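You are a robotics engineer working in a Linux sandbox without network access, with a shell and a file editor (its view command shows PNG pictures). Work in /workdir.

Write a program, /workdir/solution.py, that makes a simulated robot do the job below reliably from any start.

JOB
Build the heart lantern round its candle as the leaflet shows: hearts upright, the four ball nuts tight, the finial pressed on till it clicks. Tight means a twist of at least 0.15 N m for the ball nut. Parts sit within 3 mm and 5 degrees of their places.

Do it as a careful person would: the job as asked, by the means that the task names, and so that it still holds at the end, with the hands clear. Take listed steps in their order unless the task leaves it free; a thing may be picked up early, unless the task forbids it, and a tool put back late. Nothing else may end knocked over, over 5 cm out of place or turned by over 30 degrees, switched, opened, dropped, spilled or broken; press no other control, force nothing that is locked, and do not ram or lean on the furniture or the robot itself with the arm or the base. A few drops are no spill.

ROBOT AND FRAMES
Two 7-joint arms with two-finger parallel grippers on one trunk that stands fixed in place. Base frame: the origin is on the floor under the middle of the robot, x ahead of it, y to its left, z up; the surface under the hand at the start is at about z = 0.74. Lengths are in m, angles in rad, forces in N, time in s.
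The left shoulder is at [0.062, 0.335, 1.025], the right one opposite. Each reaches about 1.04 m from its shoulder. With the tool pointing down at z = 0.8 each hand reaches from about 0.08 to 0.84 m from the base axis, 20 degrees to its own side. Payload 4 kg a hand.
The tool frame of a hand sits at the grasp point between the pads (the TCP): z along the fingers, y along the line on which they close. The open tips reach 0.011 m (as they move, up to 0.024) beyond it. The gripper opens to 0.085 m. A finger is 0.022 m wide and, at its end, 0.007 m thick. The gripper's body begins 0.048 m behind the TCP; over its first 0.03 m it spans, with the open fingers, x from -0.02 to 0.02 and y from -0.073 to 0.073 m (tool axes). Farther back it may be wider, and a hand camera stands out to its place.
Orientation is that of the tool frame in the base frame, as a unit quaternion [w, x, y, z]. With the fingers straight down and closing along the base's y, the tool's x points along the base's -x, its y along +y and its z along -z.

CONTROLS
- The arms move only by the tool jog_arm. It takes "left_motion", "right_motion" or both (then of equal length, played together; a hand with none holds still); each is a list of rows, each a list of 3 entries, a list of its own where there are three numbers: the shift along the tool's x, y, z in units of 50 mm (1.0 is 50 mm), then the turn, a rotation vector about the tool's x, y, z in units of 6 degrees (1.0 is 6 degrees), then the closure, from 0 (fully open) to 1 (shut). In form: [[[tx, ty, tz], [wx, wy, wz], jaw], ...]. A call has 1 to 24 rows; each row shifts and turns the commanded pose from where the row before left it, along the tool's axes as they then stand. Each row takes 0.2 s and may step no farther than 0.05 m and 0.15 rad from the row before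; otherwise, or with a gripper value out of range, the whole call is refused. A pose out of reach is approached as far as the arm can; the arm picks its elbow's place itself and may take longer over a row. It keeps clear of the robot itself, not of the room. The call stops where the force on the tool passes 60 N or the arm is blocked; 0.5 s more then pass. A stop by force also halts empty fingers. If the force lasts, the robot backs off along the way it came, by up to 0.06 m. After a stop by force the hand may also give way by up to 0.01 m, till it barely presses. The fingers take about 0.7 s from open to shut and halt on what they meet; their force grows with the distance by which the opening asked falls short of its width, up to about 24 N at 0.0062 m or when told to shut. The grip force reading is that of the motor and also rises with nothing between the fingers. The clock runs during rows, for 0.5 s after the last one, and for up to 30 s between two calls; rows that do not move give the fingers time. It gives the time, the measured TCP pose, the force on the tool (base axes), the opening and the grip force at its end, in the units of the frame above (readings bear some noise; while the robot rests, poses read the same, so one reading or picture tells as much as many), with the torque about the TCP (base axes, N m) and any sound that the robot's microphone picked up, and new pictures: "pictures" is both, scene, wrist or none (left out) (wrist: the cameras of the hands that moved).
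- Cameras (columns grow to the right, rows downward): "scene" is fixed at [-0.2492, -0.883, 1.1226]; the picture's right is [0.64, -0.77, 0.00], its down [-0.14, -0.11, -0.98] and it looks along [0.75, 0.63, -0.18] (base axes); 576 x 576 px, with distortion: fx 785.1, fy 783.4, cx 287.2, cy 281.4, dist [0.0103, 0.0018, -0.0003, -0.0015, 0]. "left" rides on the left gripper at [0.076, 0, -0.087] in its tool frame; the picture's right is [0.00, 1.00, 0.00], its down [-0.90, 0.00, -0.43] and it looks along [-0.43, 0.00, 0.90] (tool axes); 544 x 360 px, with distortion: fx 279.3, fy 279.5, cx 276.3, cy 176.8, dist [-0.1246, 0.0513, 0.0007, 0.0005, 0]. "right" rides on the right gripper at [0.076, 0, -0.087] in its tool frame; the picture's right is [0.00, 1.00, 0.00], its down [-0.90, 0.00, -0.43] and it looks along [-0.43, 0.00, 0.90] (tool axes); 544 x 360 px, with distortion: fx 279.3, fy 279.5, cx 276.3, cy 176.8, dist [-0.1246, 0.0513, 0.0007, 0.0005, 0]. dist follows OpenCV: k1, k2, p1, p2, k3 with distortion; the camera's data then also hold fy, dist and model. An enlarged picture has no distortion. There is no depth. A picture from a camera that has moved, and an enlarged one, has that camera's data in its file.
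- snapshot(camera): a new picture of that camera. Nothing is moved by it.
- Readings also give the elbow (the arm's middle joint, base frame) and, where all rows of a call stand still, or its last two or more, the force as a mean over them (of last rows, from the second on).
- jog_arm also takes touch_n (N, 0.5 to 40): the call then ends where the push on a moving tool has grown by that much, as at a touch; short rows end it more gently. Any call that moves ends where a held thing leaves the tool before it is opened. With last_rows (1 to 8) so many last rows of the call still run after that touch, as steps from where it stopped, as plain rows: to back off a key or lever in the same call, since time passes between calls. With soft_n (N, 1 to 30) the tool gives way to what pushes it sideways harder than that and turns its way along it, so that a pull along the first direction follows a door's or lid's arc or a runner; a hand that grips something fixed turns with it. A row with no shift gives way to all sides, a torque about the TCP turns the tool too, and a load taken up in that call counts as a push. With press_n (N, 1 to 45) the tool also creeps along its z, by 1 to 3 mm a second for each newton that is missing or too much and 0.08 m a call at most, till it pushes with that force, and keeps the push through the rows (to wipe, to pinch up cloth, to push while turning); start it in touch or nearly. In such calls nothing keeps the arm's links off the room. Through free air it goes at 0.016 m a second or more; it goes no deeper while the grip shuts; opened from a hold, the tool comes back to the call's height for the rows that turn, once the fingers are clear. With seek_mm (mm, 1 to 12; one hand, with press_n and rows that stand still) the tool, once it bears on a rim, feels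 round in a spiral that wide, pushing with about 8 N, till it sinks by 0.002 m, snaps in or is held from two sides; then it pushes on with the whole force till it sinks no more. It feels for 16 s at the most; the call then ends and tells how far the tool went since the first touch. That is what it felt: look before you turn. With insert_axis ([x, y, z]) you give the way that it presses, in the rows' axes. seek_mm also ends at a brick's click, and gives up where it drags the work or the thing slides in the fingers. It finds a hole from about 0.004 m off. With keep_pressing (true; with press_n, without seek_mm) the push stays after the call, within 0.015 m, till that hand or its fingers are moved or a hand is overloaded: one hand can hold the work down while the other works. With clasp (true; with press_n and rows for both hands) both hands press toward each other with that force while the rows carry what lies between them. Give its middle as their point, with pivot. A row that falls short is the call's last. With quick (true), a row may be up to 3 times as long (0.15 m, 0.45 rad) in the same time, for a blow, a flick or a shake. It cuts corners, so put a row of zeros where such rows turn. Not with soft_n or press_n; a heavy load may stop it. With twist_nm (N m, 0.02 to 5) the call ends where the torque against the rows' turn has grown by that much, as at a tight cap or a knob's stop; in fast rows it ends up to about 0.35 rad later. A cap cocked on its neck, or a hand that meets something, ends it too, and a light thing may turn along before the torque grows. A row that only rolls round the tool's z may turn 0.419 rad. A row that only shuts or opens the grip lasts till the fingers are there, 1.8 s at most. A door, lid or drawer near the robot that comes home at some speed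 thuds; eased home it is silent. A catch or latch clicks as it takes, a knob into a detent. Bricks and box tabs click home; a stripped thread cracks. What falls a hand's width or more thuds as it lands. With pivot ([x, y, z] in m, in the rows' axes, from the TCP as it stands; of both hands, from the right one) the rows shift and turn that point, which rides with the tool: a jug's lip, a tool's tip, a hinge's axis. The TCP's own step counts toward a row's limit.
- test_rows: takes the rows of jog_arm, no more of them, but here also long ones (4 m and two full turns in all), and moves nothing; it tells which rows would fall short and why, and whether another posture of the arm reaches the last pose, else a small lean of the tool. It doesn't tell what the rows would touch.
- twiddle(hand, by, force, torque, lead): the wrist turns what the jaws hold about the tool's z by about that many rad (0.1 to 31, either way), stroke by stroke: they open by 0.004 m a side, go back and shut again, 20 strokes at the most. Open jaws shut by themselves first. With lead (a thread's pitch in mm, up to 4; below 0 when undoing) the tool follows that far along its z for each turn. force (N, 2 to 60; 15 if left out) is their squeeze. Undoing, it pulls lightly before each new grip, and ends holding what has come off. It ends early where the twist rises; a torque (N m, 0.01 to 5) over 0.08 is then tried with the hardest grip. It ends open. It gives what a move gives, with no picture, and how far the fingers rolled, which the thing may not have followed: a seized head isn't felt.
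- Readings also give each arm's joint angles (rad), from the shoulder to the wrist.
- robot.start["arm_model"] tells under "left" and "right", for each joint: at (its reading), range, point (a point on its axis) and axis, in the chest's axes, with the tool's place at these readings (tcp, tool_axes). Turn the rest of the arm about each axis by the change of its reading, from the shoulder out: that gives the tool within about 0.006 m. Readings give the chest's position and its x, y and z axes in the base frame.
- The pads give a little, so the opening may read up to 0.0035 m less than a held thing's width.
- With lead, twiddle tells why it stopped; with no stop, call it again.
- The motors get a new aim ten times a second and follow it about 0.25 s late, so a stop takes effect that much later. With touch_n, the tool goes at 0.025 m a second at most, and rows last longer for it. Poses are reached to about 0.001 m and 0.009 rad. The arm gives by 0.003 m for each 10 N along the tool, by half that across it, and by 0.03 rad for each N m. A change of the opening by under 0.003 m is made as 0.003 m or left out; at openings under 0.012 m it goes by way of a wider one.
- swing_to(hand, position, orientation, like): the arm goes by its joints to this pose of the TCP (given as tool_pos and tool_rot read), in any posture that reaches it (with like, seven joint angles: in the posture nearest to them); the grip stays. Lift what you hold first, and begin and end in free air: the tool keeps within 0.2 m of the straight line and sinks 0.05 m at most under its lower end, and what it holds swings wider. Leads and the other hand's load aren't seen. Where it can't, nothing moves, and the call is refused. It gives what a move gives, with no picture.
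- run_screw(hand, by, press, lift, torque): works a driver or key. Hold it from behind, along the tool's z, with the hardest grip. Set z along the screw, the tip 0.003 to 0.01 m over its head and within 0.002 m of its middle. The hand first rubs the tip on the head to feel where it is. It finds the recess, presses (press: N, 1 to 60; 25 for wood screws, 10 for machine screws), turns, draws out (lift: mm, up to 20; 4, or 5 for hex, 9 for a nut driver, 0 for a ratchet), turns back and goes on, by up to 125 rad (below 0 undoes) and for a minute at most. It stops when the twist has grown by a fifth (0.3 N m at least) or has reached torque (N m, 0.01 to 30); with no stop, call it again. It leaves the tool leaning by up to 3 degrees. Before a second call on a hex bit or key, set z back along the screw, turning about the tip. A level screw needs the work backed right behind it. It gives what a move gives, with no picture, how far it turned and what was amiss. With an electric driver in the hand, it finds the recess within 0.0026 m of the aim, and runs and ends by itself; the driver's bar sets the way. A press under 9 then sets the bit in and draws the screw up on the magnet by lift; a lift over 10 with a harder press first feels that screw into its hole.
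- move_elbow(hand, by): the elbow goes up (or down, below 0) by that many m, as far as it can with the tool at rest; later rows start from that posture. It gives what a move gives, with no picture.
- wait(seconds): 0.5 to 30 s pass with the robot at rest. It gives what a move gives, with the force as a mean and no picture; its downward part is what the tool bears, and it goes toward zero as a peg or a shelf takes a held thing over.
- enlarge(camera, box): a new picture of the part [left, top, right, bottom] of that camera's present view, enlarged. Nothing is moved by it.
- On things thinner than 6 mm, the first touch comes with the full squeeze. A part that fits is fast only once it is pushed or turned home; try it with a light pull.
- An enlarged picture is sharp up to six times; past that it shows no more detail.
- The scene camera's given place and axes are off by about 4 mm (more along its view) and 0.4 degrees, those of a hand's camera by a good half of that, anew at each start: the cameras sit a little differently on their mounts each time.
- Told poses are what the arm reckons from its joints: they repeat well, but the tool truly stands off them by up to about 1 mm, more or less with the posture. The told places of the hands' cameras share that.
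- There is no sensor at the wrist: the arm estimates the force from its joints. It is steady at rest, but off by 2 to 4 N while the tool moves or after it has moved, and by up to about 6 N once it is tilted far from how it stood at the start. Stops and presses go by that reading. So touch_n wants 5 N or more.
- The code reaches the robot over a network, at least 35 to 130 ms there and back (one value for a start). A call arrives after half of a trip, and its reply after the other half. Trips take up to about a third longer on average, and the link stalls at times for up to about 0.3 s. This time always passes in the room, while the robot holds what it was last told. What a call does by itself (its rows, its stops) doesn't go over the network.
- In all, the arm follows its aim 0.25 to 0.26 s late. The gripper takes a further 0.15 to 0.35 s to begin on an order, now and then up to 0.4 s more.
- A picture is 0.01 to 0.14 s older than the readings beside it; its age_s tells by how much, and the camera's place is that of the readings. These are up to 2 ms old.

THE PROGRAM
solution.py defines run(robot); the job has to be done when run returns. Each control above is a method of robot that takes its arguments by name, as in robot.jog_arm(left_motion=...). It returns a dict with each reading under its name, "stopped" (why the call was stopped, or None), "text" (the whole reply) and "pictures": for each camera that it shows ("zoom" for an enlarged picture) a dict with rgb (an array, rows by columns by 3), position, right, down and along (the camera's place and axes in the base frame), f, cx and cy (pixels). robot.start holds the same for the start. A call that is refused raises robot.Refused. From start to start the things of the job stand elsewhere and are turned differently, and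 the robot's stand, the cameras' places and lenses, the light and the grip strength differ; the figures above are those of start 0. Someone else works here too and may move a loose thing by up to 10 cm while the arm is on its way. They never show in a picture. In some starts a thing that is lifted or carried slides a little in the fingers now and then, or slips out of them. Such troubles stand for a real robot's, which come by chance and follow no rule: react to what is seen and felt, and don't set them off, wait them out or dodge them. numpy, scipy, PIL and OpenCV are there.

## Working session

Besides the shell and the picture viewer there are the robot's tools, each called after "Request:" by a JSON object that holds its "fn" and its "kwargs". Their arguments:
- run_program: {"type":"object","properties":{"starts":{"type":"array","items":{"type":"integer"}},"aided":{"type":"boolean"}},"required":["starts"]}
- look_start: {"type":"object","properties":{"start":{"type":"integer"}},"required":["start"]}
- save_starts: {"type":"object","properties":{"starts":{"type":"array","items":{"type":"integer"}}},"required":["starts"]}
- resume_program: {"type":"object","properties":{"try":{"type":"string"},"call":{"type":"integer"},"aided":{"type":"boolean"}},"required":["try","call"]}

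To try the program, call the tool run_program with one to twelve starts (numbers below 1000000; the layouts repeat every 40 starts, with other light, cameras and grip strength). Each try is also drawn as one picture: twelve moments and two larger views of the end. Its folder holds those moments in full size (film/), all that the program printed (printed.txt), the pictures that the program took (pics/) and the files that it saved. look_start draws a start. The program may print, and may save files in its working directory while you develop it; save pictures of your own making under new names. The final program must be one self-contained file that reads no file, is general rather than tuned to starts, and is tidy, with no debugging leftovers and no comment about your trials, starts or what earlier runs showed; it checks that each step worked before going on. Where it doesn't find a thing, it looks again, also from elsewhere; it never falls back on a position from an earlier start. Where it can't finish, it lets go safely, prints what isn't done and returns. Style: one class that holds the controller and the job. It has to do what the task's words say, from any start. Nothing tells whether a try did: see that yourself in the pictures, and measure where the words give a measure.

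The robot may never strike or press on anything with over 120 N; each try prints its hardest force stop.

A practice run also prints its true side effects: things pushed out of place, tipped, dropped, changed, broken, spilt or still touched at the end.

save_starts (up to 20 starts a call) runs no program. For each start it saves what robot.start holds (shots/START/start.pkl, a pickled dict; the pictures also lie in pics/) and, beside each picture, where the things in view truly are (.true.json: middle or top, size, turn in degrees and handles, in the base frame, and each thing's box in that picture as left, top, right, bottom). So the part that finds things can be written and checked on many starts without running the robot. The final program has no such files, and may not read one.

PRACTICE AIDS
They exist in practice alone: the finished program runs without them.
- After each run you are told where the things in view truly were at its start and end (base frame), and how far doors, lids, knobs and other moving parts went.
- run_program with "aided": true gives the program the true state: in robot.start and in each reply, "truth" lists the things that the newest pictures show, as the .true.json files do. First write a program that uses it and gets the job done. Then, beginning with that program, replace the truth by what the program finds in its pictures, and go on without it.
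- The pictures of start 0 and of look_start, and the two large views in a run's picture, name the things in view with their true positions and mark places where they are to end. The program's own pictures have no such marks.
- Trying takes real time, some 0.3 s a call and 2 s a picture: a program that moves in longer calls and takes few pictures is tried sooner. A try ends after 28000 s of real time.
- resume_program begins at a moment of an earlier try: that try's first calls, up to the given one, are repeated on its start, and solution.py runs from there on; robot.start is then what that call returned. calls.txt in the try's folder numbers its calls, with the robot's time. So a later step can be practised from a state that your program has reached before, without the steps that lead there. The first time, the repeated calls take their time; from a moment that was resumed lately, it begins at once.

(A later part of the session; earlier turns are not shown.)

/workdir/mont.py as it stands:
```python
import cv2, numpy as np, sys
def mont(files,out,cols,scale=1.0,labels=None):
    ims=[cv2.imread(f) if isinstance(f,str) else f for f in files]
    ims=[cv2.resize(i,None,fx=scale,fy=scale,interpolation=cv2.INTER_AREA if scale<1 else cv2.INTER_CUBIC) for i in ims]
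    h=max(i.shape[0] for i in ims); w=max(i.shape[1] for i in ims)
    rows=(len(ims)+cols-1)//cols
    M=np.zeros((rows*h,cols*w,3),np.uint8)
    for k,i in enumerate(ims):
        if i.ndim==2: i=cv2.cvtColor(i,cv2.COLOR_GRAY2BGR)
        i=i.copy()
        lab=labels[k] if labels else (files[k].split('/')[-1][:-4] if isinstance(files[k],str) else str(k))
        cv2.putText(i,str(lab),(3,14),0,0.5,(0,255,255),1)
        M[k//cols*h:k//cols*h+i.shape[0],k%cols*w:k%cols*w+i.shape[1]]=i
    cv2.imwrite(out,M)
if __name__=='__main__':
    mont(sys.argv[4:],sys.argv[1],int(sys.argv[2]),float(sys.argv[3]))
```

Request:
{"fn": "run_program", "kwargs": {"starts": [64,65,68,69,32,33,34,35,36,37,38,39]}}

```text
start 64: the program ran to its end; ended at 1806 s after 608 calls; force stops 0; side effects: none; picture: runs/054_start64/film.png
truly, at the start (base frame, m): lantern base middle [0.637, -0.02, 0.749], turned 4.0 degrees; corner post middle [0.695, 0.387, 0.821], turned -90.0 degrees; red heart panel middle [0.724, -0.242, 0.807], turned -84.0 degrees; corner post middle [0.695, 0.329, 0.821], turned -90.0 degrees; pink heart panel middle [0.737, -0.369, 0.807], turned -84.0 degrees; corner post middle [0.695, 0.271, 0.821], turned -90.0 degrees; red heart panel middle [0.682, -0.375, 0.807], turned -84.0 degrees; corner post middle [0.695, 0.213, 0.821], turned -90.0 degrees; pink heart panel middle [0.669, -0.247, 0.807], turned -84.0 degrees; gold candle cup middle [0.6, 0.3, 0.769], turned -90.0 degrees; battery pillar candle middle [0.6, 0.38, 0.799], turned -90.0 degrees; lantern roof middle [0.544, -0.325, 0.787], turned -84.0 degrees; ball nut middle [0.697, 0.478, 0.751], turned 43.0 degrees; ball nut middle [0.534, 0.451, 0.751], turned -154.0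 degrees; ball nut middle [0.655, 0.098, 0.751], turned -109.0 degrees; ball nut middle [0.437, 0.403, 0.751], turned -84.0 degrees
truly, at the end (base frame, m): lantern base middle [0.501, 0.0, 0.749], turned -3.0 degrees; corner post middle [0.449, 0.057, 0.824], turned 84.0 degrees; red heart panel middle [0.446, 0.002, 0.822], turned -92.0 degrees; corner post middle [0.558, 0.052, 0.824], turned -6.0 degrees; pink heart panel middle [0.504, 0.055, 0.822], turned 178.0 degrees; corner post middle [0.553, -0.058, 0.824], turned -97.0 degrees; corner post middle [0.443, -0.052, 0.824], turned 174.0 degrees; pink heart panel middle [0.498, -0.055, 0.822], turned -2.0 degrees; gold candle cup middle [0.5, 0.0, 0.759], turned -93.0 degrees; battery pillar candle middle [0.5, 0.0, 0.793], turned -123.0 degrees; lantern roof middle [0.501, 0.0, 0.905], turned -93.0 degrees; ball nut middle [0.449, 0.057, 0.907], turned 84.0 degrees; ball nut middle [0.558, 0.052, 0.907], turned -148.0 degrees; ball nut middle [0.443, -0.052, 0.907], turned -41.0 degrees; ball nut middle [0.553, -0.058, 0.907], turned -33.0 degrees; heart finial middle [0.501, 0.0, 0.936], turned 86.0 degrees
The lantern is built.

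start 65: the program ran to its end; ended at 1802 s after 613 calls; force stops 0; side effects: none; picture: runs/054_start65/film.png
truly, at the start (base frame, m): lantern base middle [0.603, -0.085, 0.749], turned -86.0 degrees; corner post middle [0.666, 0.364, 0.821], turned -88.0 degrees; red heart panel middle [0.654, -0.322, 0.807], turned -81.0 degrees; corner post middle [0.667, 0.306, 0.821], turned -88.0 degrees; pink heart panel middle [0.673, -0.448, 0.807], turned -81.0 degrees; corner post middle [0.669, 0.248, 0.821], turned -88.0 degrees; red heart panel middle [0.619, -0.457, 0.807], turned -81.0 degrees; corner post middle [0.671, 0.19, 0.821], turned -88.0 degrees; pink heart panel middle [0.599, -0.33, 0.807], turned -81.0 degrees; gold candle cup middle [0.573, 0.275, 0.769], turned -88.0 degrees; battery pillar candle middle [0.578, 0.062, 0.784], turned 155.0 degrees; lantern roof middle [0.478, -0.413, 0.787], turned -81.0 degrees; ball nut middle [0.367, 0.321, 0.751], turned 59.0 degrees; ball nut middle [0.367, 0.038, 0.751], turned -140.0 degrees; ball nut middle [0.528, 0.379, 0.766], turned 55.0 degrees; ball nut middle [0.667, 0.02, 0.751], turned 90.0 degrees
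truly, at the end (base frame, m): lantern base middle [0.492, -0.007, 0.749], turned -92.0 degrees; corner post middle [0.439, 0.05, 0.825], turned 86.0 degrees; red heart panel middle [0.437, -0.006, 0.822], turned 89.0 degrees; corner post middle [0.548, 0.047, 0.825], turned -5.0 degrees; pink heart panel middle [0.494, 0.048, 0.822], turned 179.0 degrees; corner post middle [0.546, -0.063, 0.824], turned -95.0 degrees; red heart panel middle [0.547, -0.009, 0.822], turned 89.0 degrees; corner post middle [0.436, -0.06, 0.825], turned 175.0 degrees; pink heart panel middle [0.491, -0.062, 0.822], turned -1.0 degrees; gold candle cup middle [0.492, -0.007, 0.759], turned -90.0 degrees; battery pillar candle middle [0.493, -0.007, 0.793], turned 155.0 degrees; lantern roof middle [0.492, -0.007, 0.905], turned -92.0 degrees; ball nut middle [0.548, 0.047, 0.907], turned 108.0 degrees; ball nut middle [0.436, -0.06, 0.907], turned -67.0 degrees; ball nut middle [0.439, 0.049, 0.907], turned 118.0 degrees; ball nut middle [0.546, -0.063, 0.907], turned -138.0 degrees
The lantern is built.

start 68: the program ran to its end; ended at 1817 s after 620 calls; force stops 0; side effects: none; picture: runs/054_start68/film.png
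truly, at the start (base frame, m): lantern base middle [0.648, -0.011, 0.749], turned 75.0 degrees; corner post middle [0.713, 0.434, 0.821], turned -85.0 degrees; red heart panel middle [0.713, -0.263, 0.807], turned -88.0 degrees; corner post middle [0.718, 0.377, 0.821], turned -85.0 degrees; pink heart panel middle [0.718, -0.391, 0.807], turned -88.0 degrees; corner post middle [0.722, 0.319, 0.821], turned -85.0 degrees; red heart panel middle [0.663, -0.393, 0.807], turned -88.0 degrees; corner post middle [0.727, 0.261, 0.821], turned -85.0 degrees; pink heart panel middle [0.658, -0.266, 0.807], turned -88.0 degrees; gold candle cup middle [0.625, 0.34, 0.769], turned -85.0 degrees; battery pillar candle middle [0.619, 0.42, 0.799], turned -85.0 degrees; lantern roof middle [0.528, -0.335, 0.787], turned -88.0 degrees; ball nut middle [0.427, 0.396, 0.751], turned 140.0 degrees; ball nut middle [0.563, 0.427, 0.766], turned 24.0 degrees; ball nut middle [0.586, 0.132, 0.751], turned 25.0 degrees; ball nut middle [0.422, 0.047, 0.751], turned -84.0 degrees
truly, at the end (base frame, m): lantern base middle [0.49, -0.002, 0.749], turned 90.0 degrees; corner post middle [0.435, 0.052, 0.824], turned 86.0 degrees; red heart panel middle [0.435, -0.003, 0.822], turned -89.0 degrees; corner post middle [0.545, 0.053, 0.824], turned -3.0 degrees; pink heart panel middle [0.49, 0.053, 0.822], turned -179.0 degrees; corner post middle [0.545, -0.057, 0.824], turned -93.0 degrees; corner post middle [0.435, -0.058, 0.824], turned 177.0 degrees; pink heart panel middle [0.491, -0.058, 0.822], turned 1.0 degrees; gold candle cup middle [0.491, -0.003, 0.759], turned -176.0 degrees; battery pillar candle middle [0.491, -0.003, 0.793], turned -145.0 degrees; lantern roof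 middle [0.491, -0.002, 0.905], turned -90.0 degrees; ball nut middle [0.545, 0.053, 0.907], turned -166.0 degrees; ball nut middle [0.435, 0.052, 0.907], turned 62.0 degrees; ball nut middle [0.545, -0.057, 0.907], turned 92.0 degrees; ball nut middle [0.435, -0.058, 0.907], turned 15.0 degrees; heart finial middle [0.491, -0.002, 0.936], turned 90.0 degrees
The lantern is built.

start 69: the program ran to its end; ended at 1755 s after 591 calls; force stops 0; side effects: none; picture: runs/054_start69/film.png
truly, at the start (base frame, m): lantern base middle [0.59, 0.075, 0.749], turned -133.0 degrees; corner post middle [0.617, 0.5, 0.821], turned -77.0 degrees; red heart panel middle [0.665, -0.127, 0.807], turned -81.0 degrees; corner post middle [0.63, 0.444, 0.821], turned -77.0 degrees; pink heart panel middle [0.686, -0.253, 0.807], turned -81.0 degrees; corner post middle [0.644, 0.387, 0.821], turned -77.0 degrees; red heart panel middle [0.632, -0.262, 0.807], turned -81.0 degrees; corner post middle [0.657, 0.331, 0.821], turned -77.0 degrees; pink heart panel middle [0.61, -0.136, 0.807], turned -81.0 degrees; gold candle cup middle [0.545, 0.394, 0.769], turned -77.0 degrees; battery pillar candle middle [0.526, 0.471, 0.799], turned -77.0 degrees; lantern roof middle [0.491, -0.221, 0.787], turned -81.0 degrees; ball nut middle [0.429, 0.572, 0.751], turned 115.0 degrees; ball nut middle [0.456, 0.367, 0.766], turned 24.0 degrees; ball nut middle [0.493, 0.586, 0.751], turned -103.0 degrees; ball nut middle [0.536, 0.209, 0.751], turned 57.0 degrees
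truly, at the end (base frame, m): lantern base middle [0.493, 0.011, 0.749], turned -92.0 degrees; corner post middle [0.44, 0.068, 0.824], turned 85.0 degrees; red heart panel middle [0.438, 0.013, 0.822], turned -92.0 degrees; corner post middle [0.55, 0.064, 0.824], turned -6.0 degrees; pink heart panel middle [0.495, 0.066, 0.822], turned 178.0 degrees; corner post middle [0.546, -0.046, 0.824], turned -96.0 degrees; red heart panel middle [0.548, 0.009, 0.822], turned 89.0 degrees; corner post middle [0.436, -0.042, 0.824], turned 174.0 degrees; pink heart panel middle [0.491, -0.044, 0.822], turned -2.0 degrees; gold candle cup middle [0.493, 0.011, 0.759], turned -78.0 degrees; battery pillar candle middle [0.494, 0.01, 0.793], turned -138.0 degrees; lantern roof middle [0.493, 0.011, 0.905], turned -92.0 degrees; ball nut middle [0.55, 0.064, 0.907], turned 137.0 degrees; ball nut middle [0.546, -0.046, 0.907], turned 77.0 degrees; ball nut middle [0.44, 0.068, 0.907], turned -70.0 degrees; ball nut middle [0.436, -0.042, 0.907], turned 130.0 degrees
The lantern is built.

start 32: the program ran to its end; ended at 2001 s after 766 calls; force stops 0; side effects: none; picture: runs/054_start32/film.png
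truly, at the start (base frame, m): lantern base middle [0.514, 0.062, 0.749], turned -166.0 degrees; corner post middle [0.634, 0.469, 0.821], turned -99.0 degrees; red heart panel middle [0.654, -0.154, 0.807], turned -86.0 degrees; corner post middle [0.624, 0.412, 0.821], turned -99.0 degrees; pink heart panel middle [0.662, -0.282, 0.807], turned -86.0 degrees; corner post middle [0.615, 0.355, 0.821], turned -99.0 degrees; red heart panel middle [0.607, -0.285, 0.807], turned -86.0 degrees; corner post middle [0.605, 0.298, 0.821], turned -99.0 degrees; pink heart panel middle [0.599, -0.157, 0.807], turned -86.0 degrees; gold candle cup middle [0.526, 0.399, 0.769], turned -99.0 degrees; battery pillar candle middle [0.539, 0.478, 0.799], turned -99.0 degrees; lantern roof middle [0.471, -0.23, 0.787], turned -86.0 degrees; ball nut middle [0.547, 0.32, 0.766], turned 46.0 degrees; ball nut middle [0.606, 0.223, 0.751], turned 56.0 degrees; ball nut middle [0.395, 0.447, 0.766], turned -156.0 degrees; ball nut middle [0.421, 0.231, 0.751], turned 129.0 degrees
truly, at the end (base frame, m): lantern base middle [0.491, 0.01, 0.749], turned -180.0 degrees; corner post middle [0.435, 0.065, 0.824], turned 87.0 degrees; red heart panel middle [0.435, 0.01, 0.822], turned -89.0 degrees; corner post middle [0.546, 0.065, 0.824], turned -3.0 degrees; pink heart panel middle [0.49, 0.065, 0.822], turned -179.0 degrees; corner post middle [0.546, -0.045, 0.824], turned -93.0 degrees; red heart panel middle [0.546, 0.01, 0.822], turned -89.0 degrees; corner post middle [0.436, -0.045, 0.824], turned 177.0 degrees; pink heart panel middle [0.49, -0.045, 0.822], turned 1.0 degrees; gold candle cup middle [0.491, 0.01, 0.759], turned 171.0 degrees; battery pillar candle middle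 [0.491, 0.01, 0.793], turned -160.0 degrees; lantern roof middle [0.49, 0.01, 0.905], turned -90.0 degrees; ball nut middle [0.546, 0.065, 0.907], turned 115.0 degrees; ball nut middle [0.546, -0.045, 0.907], turned 134.0 degrees; ball nut middle [0.435, 0.065, 0.907], turned 167.0 degrees; ball nut middle [0.436, -0.045, 0.907], turned -160.0 degrees
The lantern is built.

start 33: the program ran to its end; ended at 1757 s after 595 calls; force stops 0; side effects: none; picture: runs/054_start33/film.png
truly, at the start (base frame, m): lantern base middle [0.677, 0.007, 0.749], turned -97.0 degrees; corner post middle [0.702, 0.469, 0.821], turned -89.0 degrees; red heart panel middle [0.782, -0.226, 0.807], turned -87.0 degrees; corner post middle [0.703, 0.411, 0.821], turned -89.0 degrees; pink heart panel middle [0.789, -0.354, 0.807], turned -87.0 degrees; corner post middle [0.704, 0.353, 0.821], turned -89.0 degrees; red heart panel middle [0.734, -0.357, 0.807], turned -87.0 degrees; corner post middle [0.705, 0.295, 0.821], turned -89.0 degrees; pink heart panel middle [0.727, -0.229, 0.807], turned -87.0 degrees; gold candle cup middle [0.608, 0.38, 0.769], turned -89.0 degrees; battery pillar candle middle [0.82, 0.423, 0.784], turned 23.0 degrees; lantern roof middle [0.599, -0.301, 0.787], turned -87.0 degrees; ball nut middle [0.674, 0.192, 0.751], turned 160.0 degrees; ball nut middle [0.795, 0.205, 0.751], turned -97.0 degrees; ball nut middle [0.63, 0.491, 0.766], turned -96.0 degrees; ball nut middle [0.623, 0.161, 0.751], turned 44.0 degrees
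truly, at the end (base frame, m): lantern base middle [0.528, -0.001, 0.749], turned -92.0 degrees; corner post middle [0.476, 0.057, 0.824], turned 84.0 degrees; corner post middle [0.585, 0.052, 0.824], turned -6.0 degrees; pink heart panel middle [0.531, 0.054, 0.822], turned 178.0 degrees; corner post middle [0.581, -0.058, 0.824], turned -96.0 degrees; corner post middle [0.471, -0.053, 0.824], turned 174.0 degrees; pink heart panel middle [0.525, -0.056, 0.822], turned -2.0 degrees; gold candle cup middle [0.528, -0.001, 0.759], turned 178.0 degrees; battery pillar candle middle [0.528, -0.001, 0.793], turned -9.0 degrees; lantern roof middle [0.528, 0.0, 0.905], turned -92.0 degrees; ball nut middle [0.581, -0.058, 0.907], turned -135.0 degrees; ball nut middle [0.585, 0.052, 0.907], turned 43.0 degrees; ball nut middle [0.476, 0.057, 0.907], turned -61.0 degrees; ball nut middle [0.471, -0.053, 0.907], turned 102.0 degrees; heart finial middle [0.528, 0.0, 0.936], turned 86.0 degrees; post board middle [0.604, 0.38, 0.747], turned -89.0 degrees
The lantern is built.

start 34: the program ran to its end; ended at 1689 s after 550 calls; force stops 0; side effects: none; picture: runs/054_start34/film.png
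truly, at the start (base frame, m): lantern base middle [0.561, 0.004, 0.749], turned -97.0 degrees; corner post middle [0.659, 0.435, 0.821], turned -89.0 degrees; red heart panel middle [0.737, -0.214, 0.807], turned -89.0 degrees; corner post middle [0.66, 0.377, 0.821], turned -89.0 degrees; pink heart panel middle [0.74, -0.342, 0.807], turned -89.0 degrees; corner post middle [0.661, 0.319, 0.821], turned -89.0 degrees; red heart panel middle [0.685, -0.343, 0.807], turned -89.0 degrees; corner post middle [0.662, 0.261, 0.821], turned -89.0 degrees; pink heart panel middle [0.682, -0.215, 0.807], turned -89.0 degrees; gold candle cup middle [0.565, 0.346, 0.769], turned -89.0 degrees; battery pillar candle middle [0.564, 0.426, 0.799], turned -89.0 degrees; lantern roof middle [0.551, -0.282, 0.787], turned -89.0 degrees; ball nut middle [0.501, 0.496, 0.751], turned 68.0 degrees; ball nut middle [0.419, 0.175, 0.751], turned 151.0 degrees; ball nut middle [0.593, 0.167, 0.751], turned 163.0 degrees; ball nut middle [0.536, 0.279, 0.766], turned 61.0 degrees
truly, at the end (base frame, m): lantern base middle [0.503, 0.0, 0.749], turned -92.0 degrees; corner post middle [0.45, 0.057, 0.824], turned 85.0 degrees; red heart panel middle [0.448, 0.001, 0.822], turned -91.0 degrees; corner post middle [0.56, 0.053, 0.824], turned -5.0 degrees; pink heart panel middle [0.505, 0.055, 0.822], turned 179.0 degrees; corner post middle [0.557, -0.057, 0.824], turned -95.0 degrees; red heart panel middle [0.558, -0.001, 0.822], turned 89.0 degrees; corner post middle [0.447, -0.053, 0.824], turned 175.0 degrees; pink heart panel middle [0.501, -0.055, 0.822], turned -1.0 degrees; gold candle cup middle [0.504, 0.0, 0.759], turned 179.0 degrees; battery pillar candle middle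 [0.504, 0.0, 0.793], turned -150.0 degrees; lantern roof middle [0.504, 0.001, 0.905], turned -92.0 degrees; ball nut middle [0.449, 0.057, 0.907], turned 61.0 degrees; ball nut middle [0.557, -0.057, 0.907], turned -130.0 degrees; ball nut middle [0.447, -0.053, 0.907], turned -126.0 degrees; ball nut middle [0.56, 0.053, 0.907], turned 130.0 degrees
The lantern is built.

start 35: the program ran to its end; ended at 530 s after 348 calls; force stops 0; side effects: none; picture: runs/054_start35/film.png
truly, at the start (base frame, m): lantern base middle [0.588, 0.049, 0.749], turned 125.0 degrees; corner post middle [0.654, 0.424, 0.821], turned -95.0 degrees; red heart panel middle [0.676, -0.239, 0.807], turned -100.0 degrees; corner post middle [0.649, 0.367, 0.821], turned -95.0 degrees; pink heart panel middle [0.654, -0.365, 0.807], turned -100.0 degrees; corner post middle [0.644, 0.309, 0.821], turned -95.0 degrees; red heart panel middle [0.6, -0.356, 0.807], turned -100.0 degrees; corner post middle [0.638, 0.251, 0.821], turned -95.0 degrees; pink heart panel middle [0.622, -0.23, 0.807], turned -100.0 degrees; gold candle cup middle [0.552, 0.346, 0.769], turned -95.0 degrees; battery pillar candle middle [0.559, 0.426, 0.799], turned -95.0 degrees; lantern roof middle [0.481, -0.269, 0.787], turned -100.0 degrees; ball nut middle [0.492, 0.453, 0.766], turned 110.0 degrees; ball nut middle [0.359, 0.234, 0.751], turned 6.0 degrees; ball nut middle [0.422, 0.216, 0.75], turned -108.0 degrees; ball nut middle [0.357, 0.461, 0.751], turned 36.0 degrees
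truly, at the end (base frame, m): lantern base middle [0.588, 0.049, 0.749], turned 125.0 degrees; corner post middle [0.654, 0.424, 0.821], turned -95.0 degrees; red heart panel middle [0.676, -0.239, 0.807], turned -100.0 degrees; corner post middle [0.649, 0.367, 0.821], turned -95.0 degrees; pink heart panel middle [0.654, -0.365, 0.807], turned -100.0 degrees; corner post middle [0.644, 0.309, 0.821], turned -95.0 degrees; red heart panel middle [0.6, -0.356, 0.807], turned -100.0 degrees; corner post middle [0.638, 0.251, 0.821], turned -95.0 degrees; pink heart panel middle [0.622, -0.23, 0.807], turned -100.0 degrees; gold candle cup middle [0.552, 0.346, 0.769], turned -95.0 degrees; battery pillar candle middle [0.559, 0.426, 0.799], turned -95.0 degrees; lantern roof middle [0.481, -0.269, 0.787], turned -100.0 degrees; ball nut middle [0.492, 0.453, 0.766], turned 110.0 degrees; ball nut middle [0.359, 0.234, 0.751], turned 6.0 degrees; ball nut middle [0.422, 0.216, 0.75], turned -108.0 degrees; ball nut middle [0.357, 0.461, 0.751], turned 36.0 degrees
Stopped because the finial wasn't found. Not done: finding the parts, the base, the cup, the candle, post 1, post 2, post 3, post 4, red panel 1, red panel 2, pink panel 1, pink panel 2, the roof, nut 1, nut 2, nut 3, nut 4, tightening nut 1, tightening nut 2, tightening nut 3, tightening nut 4, the finial.

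start 36: the program ran to its end; ended at 2000 s after 762 calls; force stops 0; side effects: none; picture: runs/054_start36/film.png
truly, at the start (base frame, m): lantern base middle [0.702, -0.073, 0.749], turned -101.0 degrees; corner post middle [0.745, 0.355, 0.821], turned -91.0 degrees; red heart panel middle [0.773, -0.351, 0.807], turned -102.0 degrees; corner post middle [0.744, 0.297, 0.821], turned -91.0 degrees; pink heart panel middle [0.746, -0.476, 0.807], turned -102.0 degrees; corner post middle [0.743, 0.239, 0.821], turned -91.0 degrees; red heart panel middle [0.692, -0.465, 0.807], turned -102.0 degrees; corner post middle [0.742, 0.181, 0.821], turned -91.0 degrees; pink heart panel middle [0.719, -0.34, 0.807], turned -102.0 degrees; gold candle cup middle [0.649, 0.27, 0.769], turned -91.0 degrees; battery pillar candle middle [0.65, 0.35, 0.799], turned -91.0 degrees; lantern roof middle [0.577, -0.374, 0.787], turned -102.0 degrees; ball nut middle [0.595, 0.046, 0.751], turned 92.0 degrees; ball nut middle [0.548, 0.041, 0.751], turned -89.0 degrees; ball nut middle [0.588, 0.326, 0.766], turned -123.0 degrees; ball nut middle [0.68, 0.156, 0.766], turned -96.0 degrees
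truly, at the end (base frame, m): lantern base middle [0.529, -0.002, 0.749], turned -93.0 degrees; corner post middle [0.478, 0.056, 0.824], turned 83.0 degrees; red heart panel middle [0.474, 0.001, 0.822], turned -93.0 degrees; corner post middle [0.588, 0.05, 0.824], turned -7.0 degrees; pink heart panel middle [0.533, 0.052, 0.822], turned 177.0 degrees; corner post middle [0.581, -0.06, 0.824], turned -97.0 degrees; red heart panel middle [0.584, -0.006, 0.822], turned -93.0 degrees; corner post middle [0.471, -0.054, 0.824], turned 173.0 degrees; pink heart panel middle [0.527, -0.057, 0.822], turned -3.0 degrees; gold candle cup middle [0.529, -0.003, 0.759], turned -94.0 degrees; battery pillar candle middle [0.529, -0.002, 0.793], turned -124.0 degrees; lantern roof middle [0.53, -0.001, 0.905], turned -93.0 degrees; ball nut middle [0.471, -0.054, 0.907], turned 174.0 degrees; ball nut middle [0.588, 0.05, 0.907], turned -5.0 degrees; ball nut middle [0.478, 0.056, 0.907], turned -78.0 degrees; ball nut middle [0.581, -0.06, 0.907], turned -34.0 degrees
Stopped because the finial isn't where it was. Not done: the finial.

start 37: the program ran to its end; ended at 1971 s after 686 calls; force stops 0; side effects: none; picture: runs/054_start37/film.png
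truly, at the start (base frame, m): lantern base middle [0.575, 0.014, 0.749], turned 13.0 degrees; corner post middle [0.608, 0.442, 0.821], turned -90.0 degrees; red heart panel middle [0.667, -0.189, 0.807], turned -91.0 degrees; corner post middle [0.609, 0.384, 0.821], turned -90.0 degrees; pink heart panel middle [0.665, -0.317, 0.807], turned -91.0 degrees; corner post middle [0.609, 0.326, 0.821], turned -90.0 degrees; red heart panel middle [0.61, -0.316, 0.807], turned -91.0 degrees; corner post middle [0.609, 0.268, 0.821], turned -90.0 degrees; pink heart panel middle [0.612, -0.188, 0.807], turned -91.0 degrees; gold candle cup middle [0.514, 0.354, 0.769], turned -90.0 degrees; battery pillar candle middle [0.513, 0.434, 0.799], turned -90.0 degrees; lantern roof middle [0.479, -0.249, 0.787], turned -91.0 degrees; ball nut middle [0.46, 0.286, 0.766], turned 133.0 degrees; ball nut middle [0.742, 0.437, 0.751], turned 172.0 degrees; ball nut middle [0.532, 0.159, 0.751], turned 176.0 degrees; ball nut middle [0.414, 0.515, 0.751], turned 40.0 degrees
truly, at the end (base frame, m): lantern base middle [0.502, -0.002, 0.749], turned -6.0 degrees; corner post middle [0.453, 0.058, 0.824], turned 80.0 degrees; red heart panel middle [0.447, 0.003, 0.822], turned -95.0 degrees; corner post middle [0.563, 0.046, 0.824], turned -9.0 degrees; pink heart panel middle [0.508, 0.052, 0.822], turned 174.0 degrees; corner post middle [0.551, -0.063, 0.824], turned -100.0 degrees; corner post middle [0.442, -0.051, 0.824], turned 170.0 degrees; pink heart panel middle [0.497, -0.057, 0.822], turned -6.0 degrees; gold candle cup middle [0.502, -0.003, 0.759], turned 173.0 degrees; battery pillar candle middle [0.502, -0.003, 0.793], turned -152.0 degrees; lantern roof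 middle [0.502, -0.002, 0.905], turned -96.0 degrees; ball nut middle [0.551, -0.063, 0.907], turned -176.0 degrees; ball nut middle [0.563, 0.046, 0.907], turned -137.0 degrees; ball nut middle [0.442, -0.051, 0.907], turned -117.0 degrees; ball nut middle [0.453, 0.058, 0.907], turned 57.0 degrees; heart finial middle [0.502, -0.002, 0.936], turned 84.0 degrees
The lantern is built.

start 38: the program ran to its end; ended at 2765 s after 1105 calls; force stops 0; side effects: none; picture: runs/054_start38/film.png
truly, at the start (base frame, m): lantern base middle [0.595, 0.04, 0.749], turned 48.0 degrees; corner post middle [0.62, 0.424, 0.821], turned -94.0 degrees; red heart panel middle [0.692, -0.194, 0.807], turned -95.0 degrees; corner post middle [0.617, 0.366, 0.821], turned -94.0 degrees; pink heart panel middle [0.682, -0.322, 0.807], turned -95.0 degrees; corner post middle [0.613, 0.308, 0.821], turned -94.0 degrees; red heart panel middle [0.627, -0.317, 0.807], turned -95.0 degrees; corner post middle [0.609, 0.25, 0.821], turned -94.0 degrees; pink heart panel middle [0.637, -0.19, 0.807], turned -95.0 degrees; gold candle cup middle [0.52, 0.343, 0.769], turned -94.0 degrees; battery pillar candle middle [0.525, 0.423, 0.799], turned -94.0 degrees; lantern roof middle [0.501, -0.243, 0.787], turned -95.0 degrees; ball nut middle [0.354, 0.455, 0.751], turned -63.0 degrees; ball nut middle [0.465, 0.517, 0.75], turned -167.0 degrees; ball nut middle [0.414, -0.078, 0.751], turned -17.0 degrees; heart finial middle [0.459, 0.095, 0.747], turned -96.0 degrees
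truly, at the end (base frame, m): lantern base middle [0.492, 0.014, 0.749], turned 89.0 degrees; corner post middle [0.438, 0.07, 0.824], turned 85.0 degrees; red heart panel middle [0.437, 0.015, 0.822], turned -91.0 degrees; corner post middle [0.548, 0.068, 0.824], turned -5.0 degrees; pink heart panel middle [0.493, 0.069, 0.822], turned 179.0 degrees; corner post middle [0.546, -0.042, 0.824], turned -95.0 degrees; red heart panel middle [0.547, 0.013, 0.822], turned -91.0 degrees; corner post middle [0.435, -0.039, 0.824], turned 175.0 degrees; pink heart panel middle [0.49, -0.041, 0.822], turned -1.0 degrees; gold candle cup middle [0.492, 0.014, 0.759], turned 176.0 degrees; battery pillar candle middle [0.492, 0.014, 0.793], turned -155.0 degrees; lantern roof middle [0.491, 0.015, 0.905], turned -91.0 degrees; ball nut middle [0.548, 0.068, 0.907], turned -66.0 degrees; ball nut middle [0.546, -0.042, 0.907], turned -80.0 degrees; ball nut middle [0.438, 0.07, 0.907], turned 168.0 degrees; ball nut middle [0.435, -0.039, 0.907], turned 80.0 degrees
The lantern is built.

start 39: the program ran to its end; ended at 1755 s after 616 calls; force stops 0; side effects: none; picture: runs/054_start39/film.png
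truly, at the start (base frame, m): lantern base middle [0.619, -0.065, 0.749], turned 29.0 degrees; corner post middle [0.695, 0.337, 0.821], turned -90.0 degrees; red heart panel middle [0.713, -0.263, 0.807], turned -83.0 degrees; corner post middle [0.695, 0.279, 0.821], turned -90.0 degrees; pink heart panel middle [0.729, -0.39, 0.807], turned -83.0 degrees; corner post middle [0.695, 0.221, 0.821], turned -90.0 degrees; red heart panel middle [0.674, -0.397, 0.807], turned -83.0 degrees; corner post middle [0.695, 0.163, 0.821], turned -90.0 degrees; pink heart panel middle [0.658, -0.27, 0.807], turned -83.0 degrees; gold candle cup middle [0.6, 0.25, 0.769], turned -90.0 degrees; battery pillar candle middle [0.6, 0.33, 0.799], turned -90.0 degrees; lantern roof middle [0.535, -0.35, 0.787], turned -83.0 degrees; ball nut middle [0.609, 0.397, 0.751], turned 21.0 degrees; ball nut middle [0.566, 0.112, 0.751], turned -156.0 degrees; ball nut middle [0.526, 0.437, 0.751], turned 31.0 degrees; ball nut middle [0.741, 0.4, 0.751], turned -49.0 degrees
truly, at the end (base frame, m): lantern base middle [0.493, 0.001, 0.749], turned -1.0 degrees; corner post middle [0.439, 0.057, 0.824], turned 85.0 degrees; corner post middle [0.549, 0.055, 0.824], turned -5.0 degrees; pink heart panel middle [0.495, 0.056, 0.822], turned 179.0 degrees; corner post middle [0.547, -0.055, 0.824], turned -95.0 degrees; corner post middle [0.437, -0.053, 0.824], turned 176.0 degrees; pink heart panel middle [0.493, -0.054, 0.822], turned -1.0 degrees; gold candle cup middle [0.494, 0.0, 0.759], turned -91.0 degrees; battery pillar candle middle [0.494, 0.0, 0.793], turned -122.0 degrees; lantern roof middle [0.492, 0.001, 0.905], turned -91.0 degrees; ball nut middle [0.547, -0.055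, 0.907], turned -7.0 degrees; ball nut middle [0.437, -0.053, 0.907], turned -10.0 degrees; ball nut middle [0.55, 0.055, 0.907], turned 88.0 degrees; ball nut middle [0.439, 0.057, 0.907], turned -27.0 degrees; heart finial middle [0.492, 0.001, 0.936], turned 86.0 degrees; panel board middle [0.597, -0.342, 0.755], turned -83.0 degrees
The lantern is built.
```

```bash
cd /workdir; ls runs/054_start35/pics | grep png | head -60 | tr '\n' ' '; echo; head -70 runs/054_start35/calls.txt | cut -c1-110; ls runs/054_start36/pics | grep png | tail -70 | tr '\n' ' '
```

```text
000_left.png 000_right.png 000_scene.png 009_right.png 012_right.png 018_left.png 022_left.png 025_left.png 031_right.png 035_right.png 041_left.png 044_left.png 048_left.png 054_right.png 058_right.png 064_left.png 068_left.png 071_left.png 077_right.png 081_right.png 087_left.png 090_left.png 093_left.png 100_right.png 104_right.png 109_left.png 113_left.png 116_left.png 122_right.png 125_right.png 131_left.png 134_left.png 138_left.png 144_right.png 147_right.png 153_left.png 156_left.png 159_left.png 165_right.png 168_right.png 174_left.png 177_left.png 180_left.png 186_right.png 189_right.png 195_left.png 198_left.png 201_left.png 207_right.png 210_right.png 215_left.png 219_left.png 222_left.png 227_right.png 231_right.png 236_left.png 239_left.png 243_left.png 249_right.png 252_right.png 
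1 1.0 s jog_arm
2 6.4 s jog_arm
3 7.4 s jog_arm
4 8.4 s jog_arm
5 13.9 s jog_arm
6 15.5 s jog_arm
7 15.6 s snapshot
8 16.6 s jog_arm
9 18.7 s jog_arm
10 18.8 s snapshot
11 21.0 s jog_arm
12 22.4 s jog_arm
13 23.4 s jog_arm
14 25.0 s jog_arm
15 25.1 s snapshot
16 26.1 s jog_arm
17 27.9 s jog_arm
18 28.0 s snapshot
19 29.0 s jog_arm
20 31.0 s jog_arm
21 31.1 s snapshot
22 37.4 s jog_arm
23 38.6 s jog_arm
24 39.6 s jog_arm
25 41.2 s jog_arm
26 41.3 s snapshot
27 42.3 s jog_arm
28 44.3 s jog_arm
29 44.3 s snapshot
30 46.1 s jog_arm
31 47.3 s jog_arm
32 48.4 s jog_arm
33 50.0 s jog_arm
34 50.1 s snapshot
35 51.9 s jog_arm
36 53.1 s jog_arm
37 53.2 s snapshot
38 54.2 s jog_arm
39 56.0 s jog_arm
40 56.1 s snapshot
41 65.6 s jog_arm
42 66.8 s jog_arm
43 67.8 s jog_arm
44 69.6 s jog_arm
45 69.7 s snapshot
46 70.7 s jog_arm
47 72.9 s jog_arm
48 73.0 s snapshot
49 75.2 s jog_arm
50 76.5 s jog_arm
51 77.5 s jog_arm
52 79.3 s jog_arm
53 79.4 s snapshot
54 80.4 s jog_arm
55 82.4 s jog_arm
56 82.5 s snapshot
57 83.5 s jog_arm
58 85.5 s jog_arm
59 85.5 s snapshot
60 97.7 s jog_arm
61 99.1 s jog_arm
62 100.1 s jog_arm
63 101.7 s jog_arm
64 101.8 s snapshot
65 102.9 s jog_arm
66 104.8 s jog_arm
67 104.9 s snapshot
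68 107.1 s jog_arm
69 108.5 s jog_arm
70 109.5 s jog_arm
498_zoom.png 501_zoom.png 509_zoom.png 520_zoom.png 521_zoom.png 524_zoom.png 528_zoom.png 531_zoom.png 539_zoom.png 540_zoom.png 541_zoom.png 543_left.png 545_zoom.png 560_zoom.png 561_zoom.png 565_zoom.png 568_zoom.png 571_zoom.png 579_zoom.png 580_zoom.png 581_zoom.png 583_left.png 585_zoom.png 599_zoom.png 600_zoom.png 603_zoom.png 607_zoom.png 611_zoom.png 619_zoom.png 620_zoom.png 621_zoom.png 623_left.png 625_left.png 627_zoom.png 641_zoom.png 642_zoom.png 644_zoom.png 648_zoom.png 651_zoom.png 659_zoom.png 660_zoom.png 661_zoom.png 663_left.png 665_zoom.png 680_zoom.png 686_zoom.png 699_zoom.png 705_zoom.png 718_zoom.png 725_zoom.png 738_zoom.png 744_zoom.png 757_zoom.png 765_zoom.png 768_zoom.png 772_zoom.png 775_zoom.png 778_zoom.png 781_zoom.png 784_zoom.png 787_zoom.png 795_zoom.png 798_zoom.png 801_zoom.png 804_zoom.png 807_zoom.png 810_zoom.png 813_zoom.png 816_zoom.png 824_zoom.png 
```

```bash
cd /workdir && P=runs/054_start35/pics; python3 mont.py v/a.png 3 1.0 $P/018_left.png $P/022_left.png $P/025_left.png $P/064_left.png $P/068_left.png $P/071_left.png; ls runs/054_start36/pics | grep png | tail -32 | tr '\n' ' '; P=runs/054_start36/pics; python3 mont.py v/b.png 3 0.9 $P/757_zoom.png $P/765_zoom.png $P/768_zoom.png $P/772_zoom.png $P/775_zoom.png $P/778_zoom.png $P/781_zoom.png $P/784_zoom.png $P/787_zoom.png
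```

```text
651_zoom.png 659_zoom.png 660_zoom.png 661_zoom.png 663_left.png 665_zoom.png 680_zoom.png 686_zoom.png 699_zoom.png 705_zoom.png 718_zoom.png 725_zoom.png 738_zoom.png 744_zoom.png 757_zoom.png 765_zoom.png 768_zoom.png 772_zoom.png 775_zoom.png 778_zoom.png 781_zoom.png 784_zoom.png 787_zoom.png 795_zoom.png 798_zoom.png 801_zoom.png 804_zoom.png 807_zoom.png 810_zoom.png 813_zoom.png 816_zoom.png 824_zoom.png 
```

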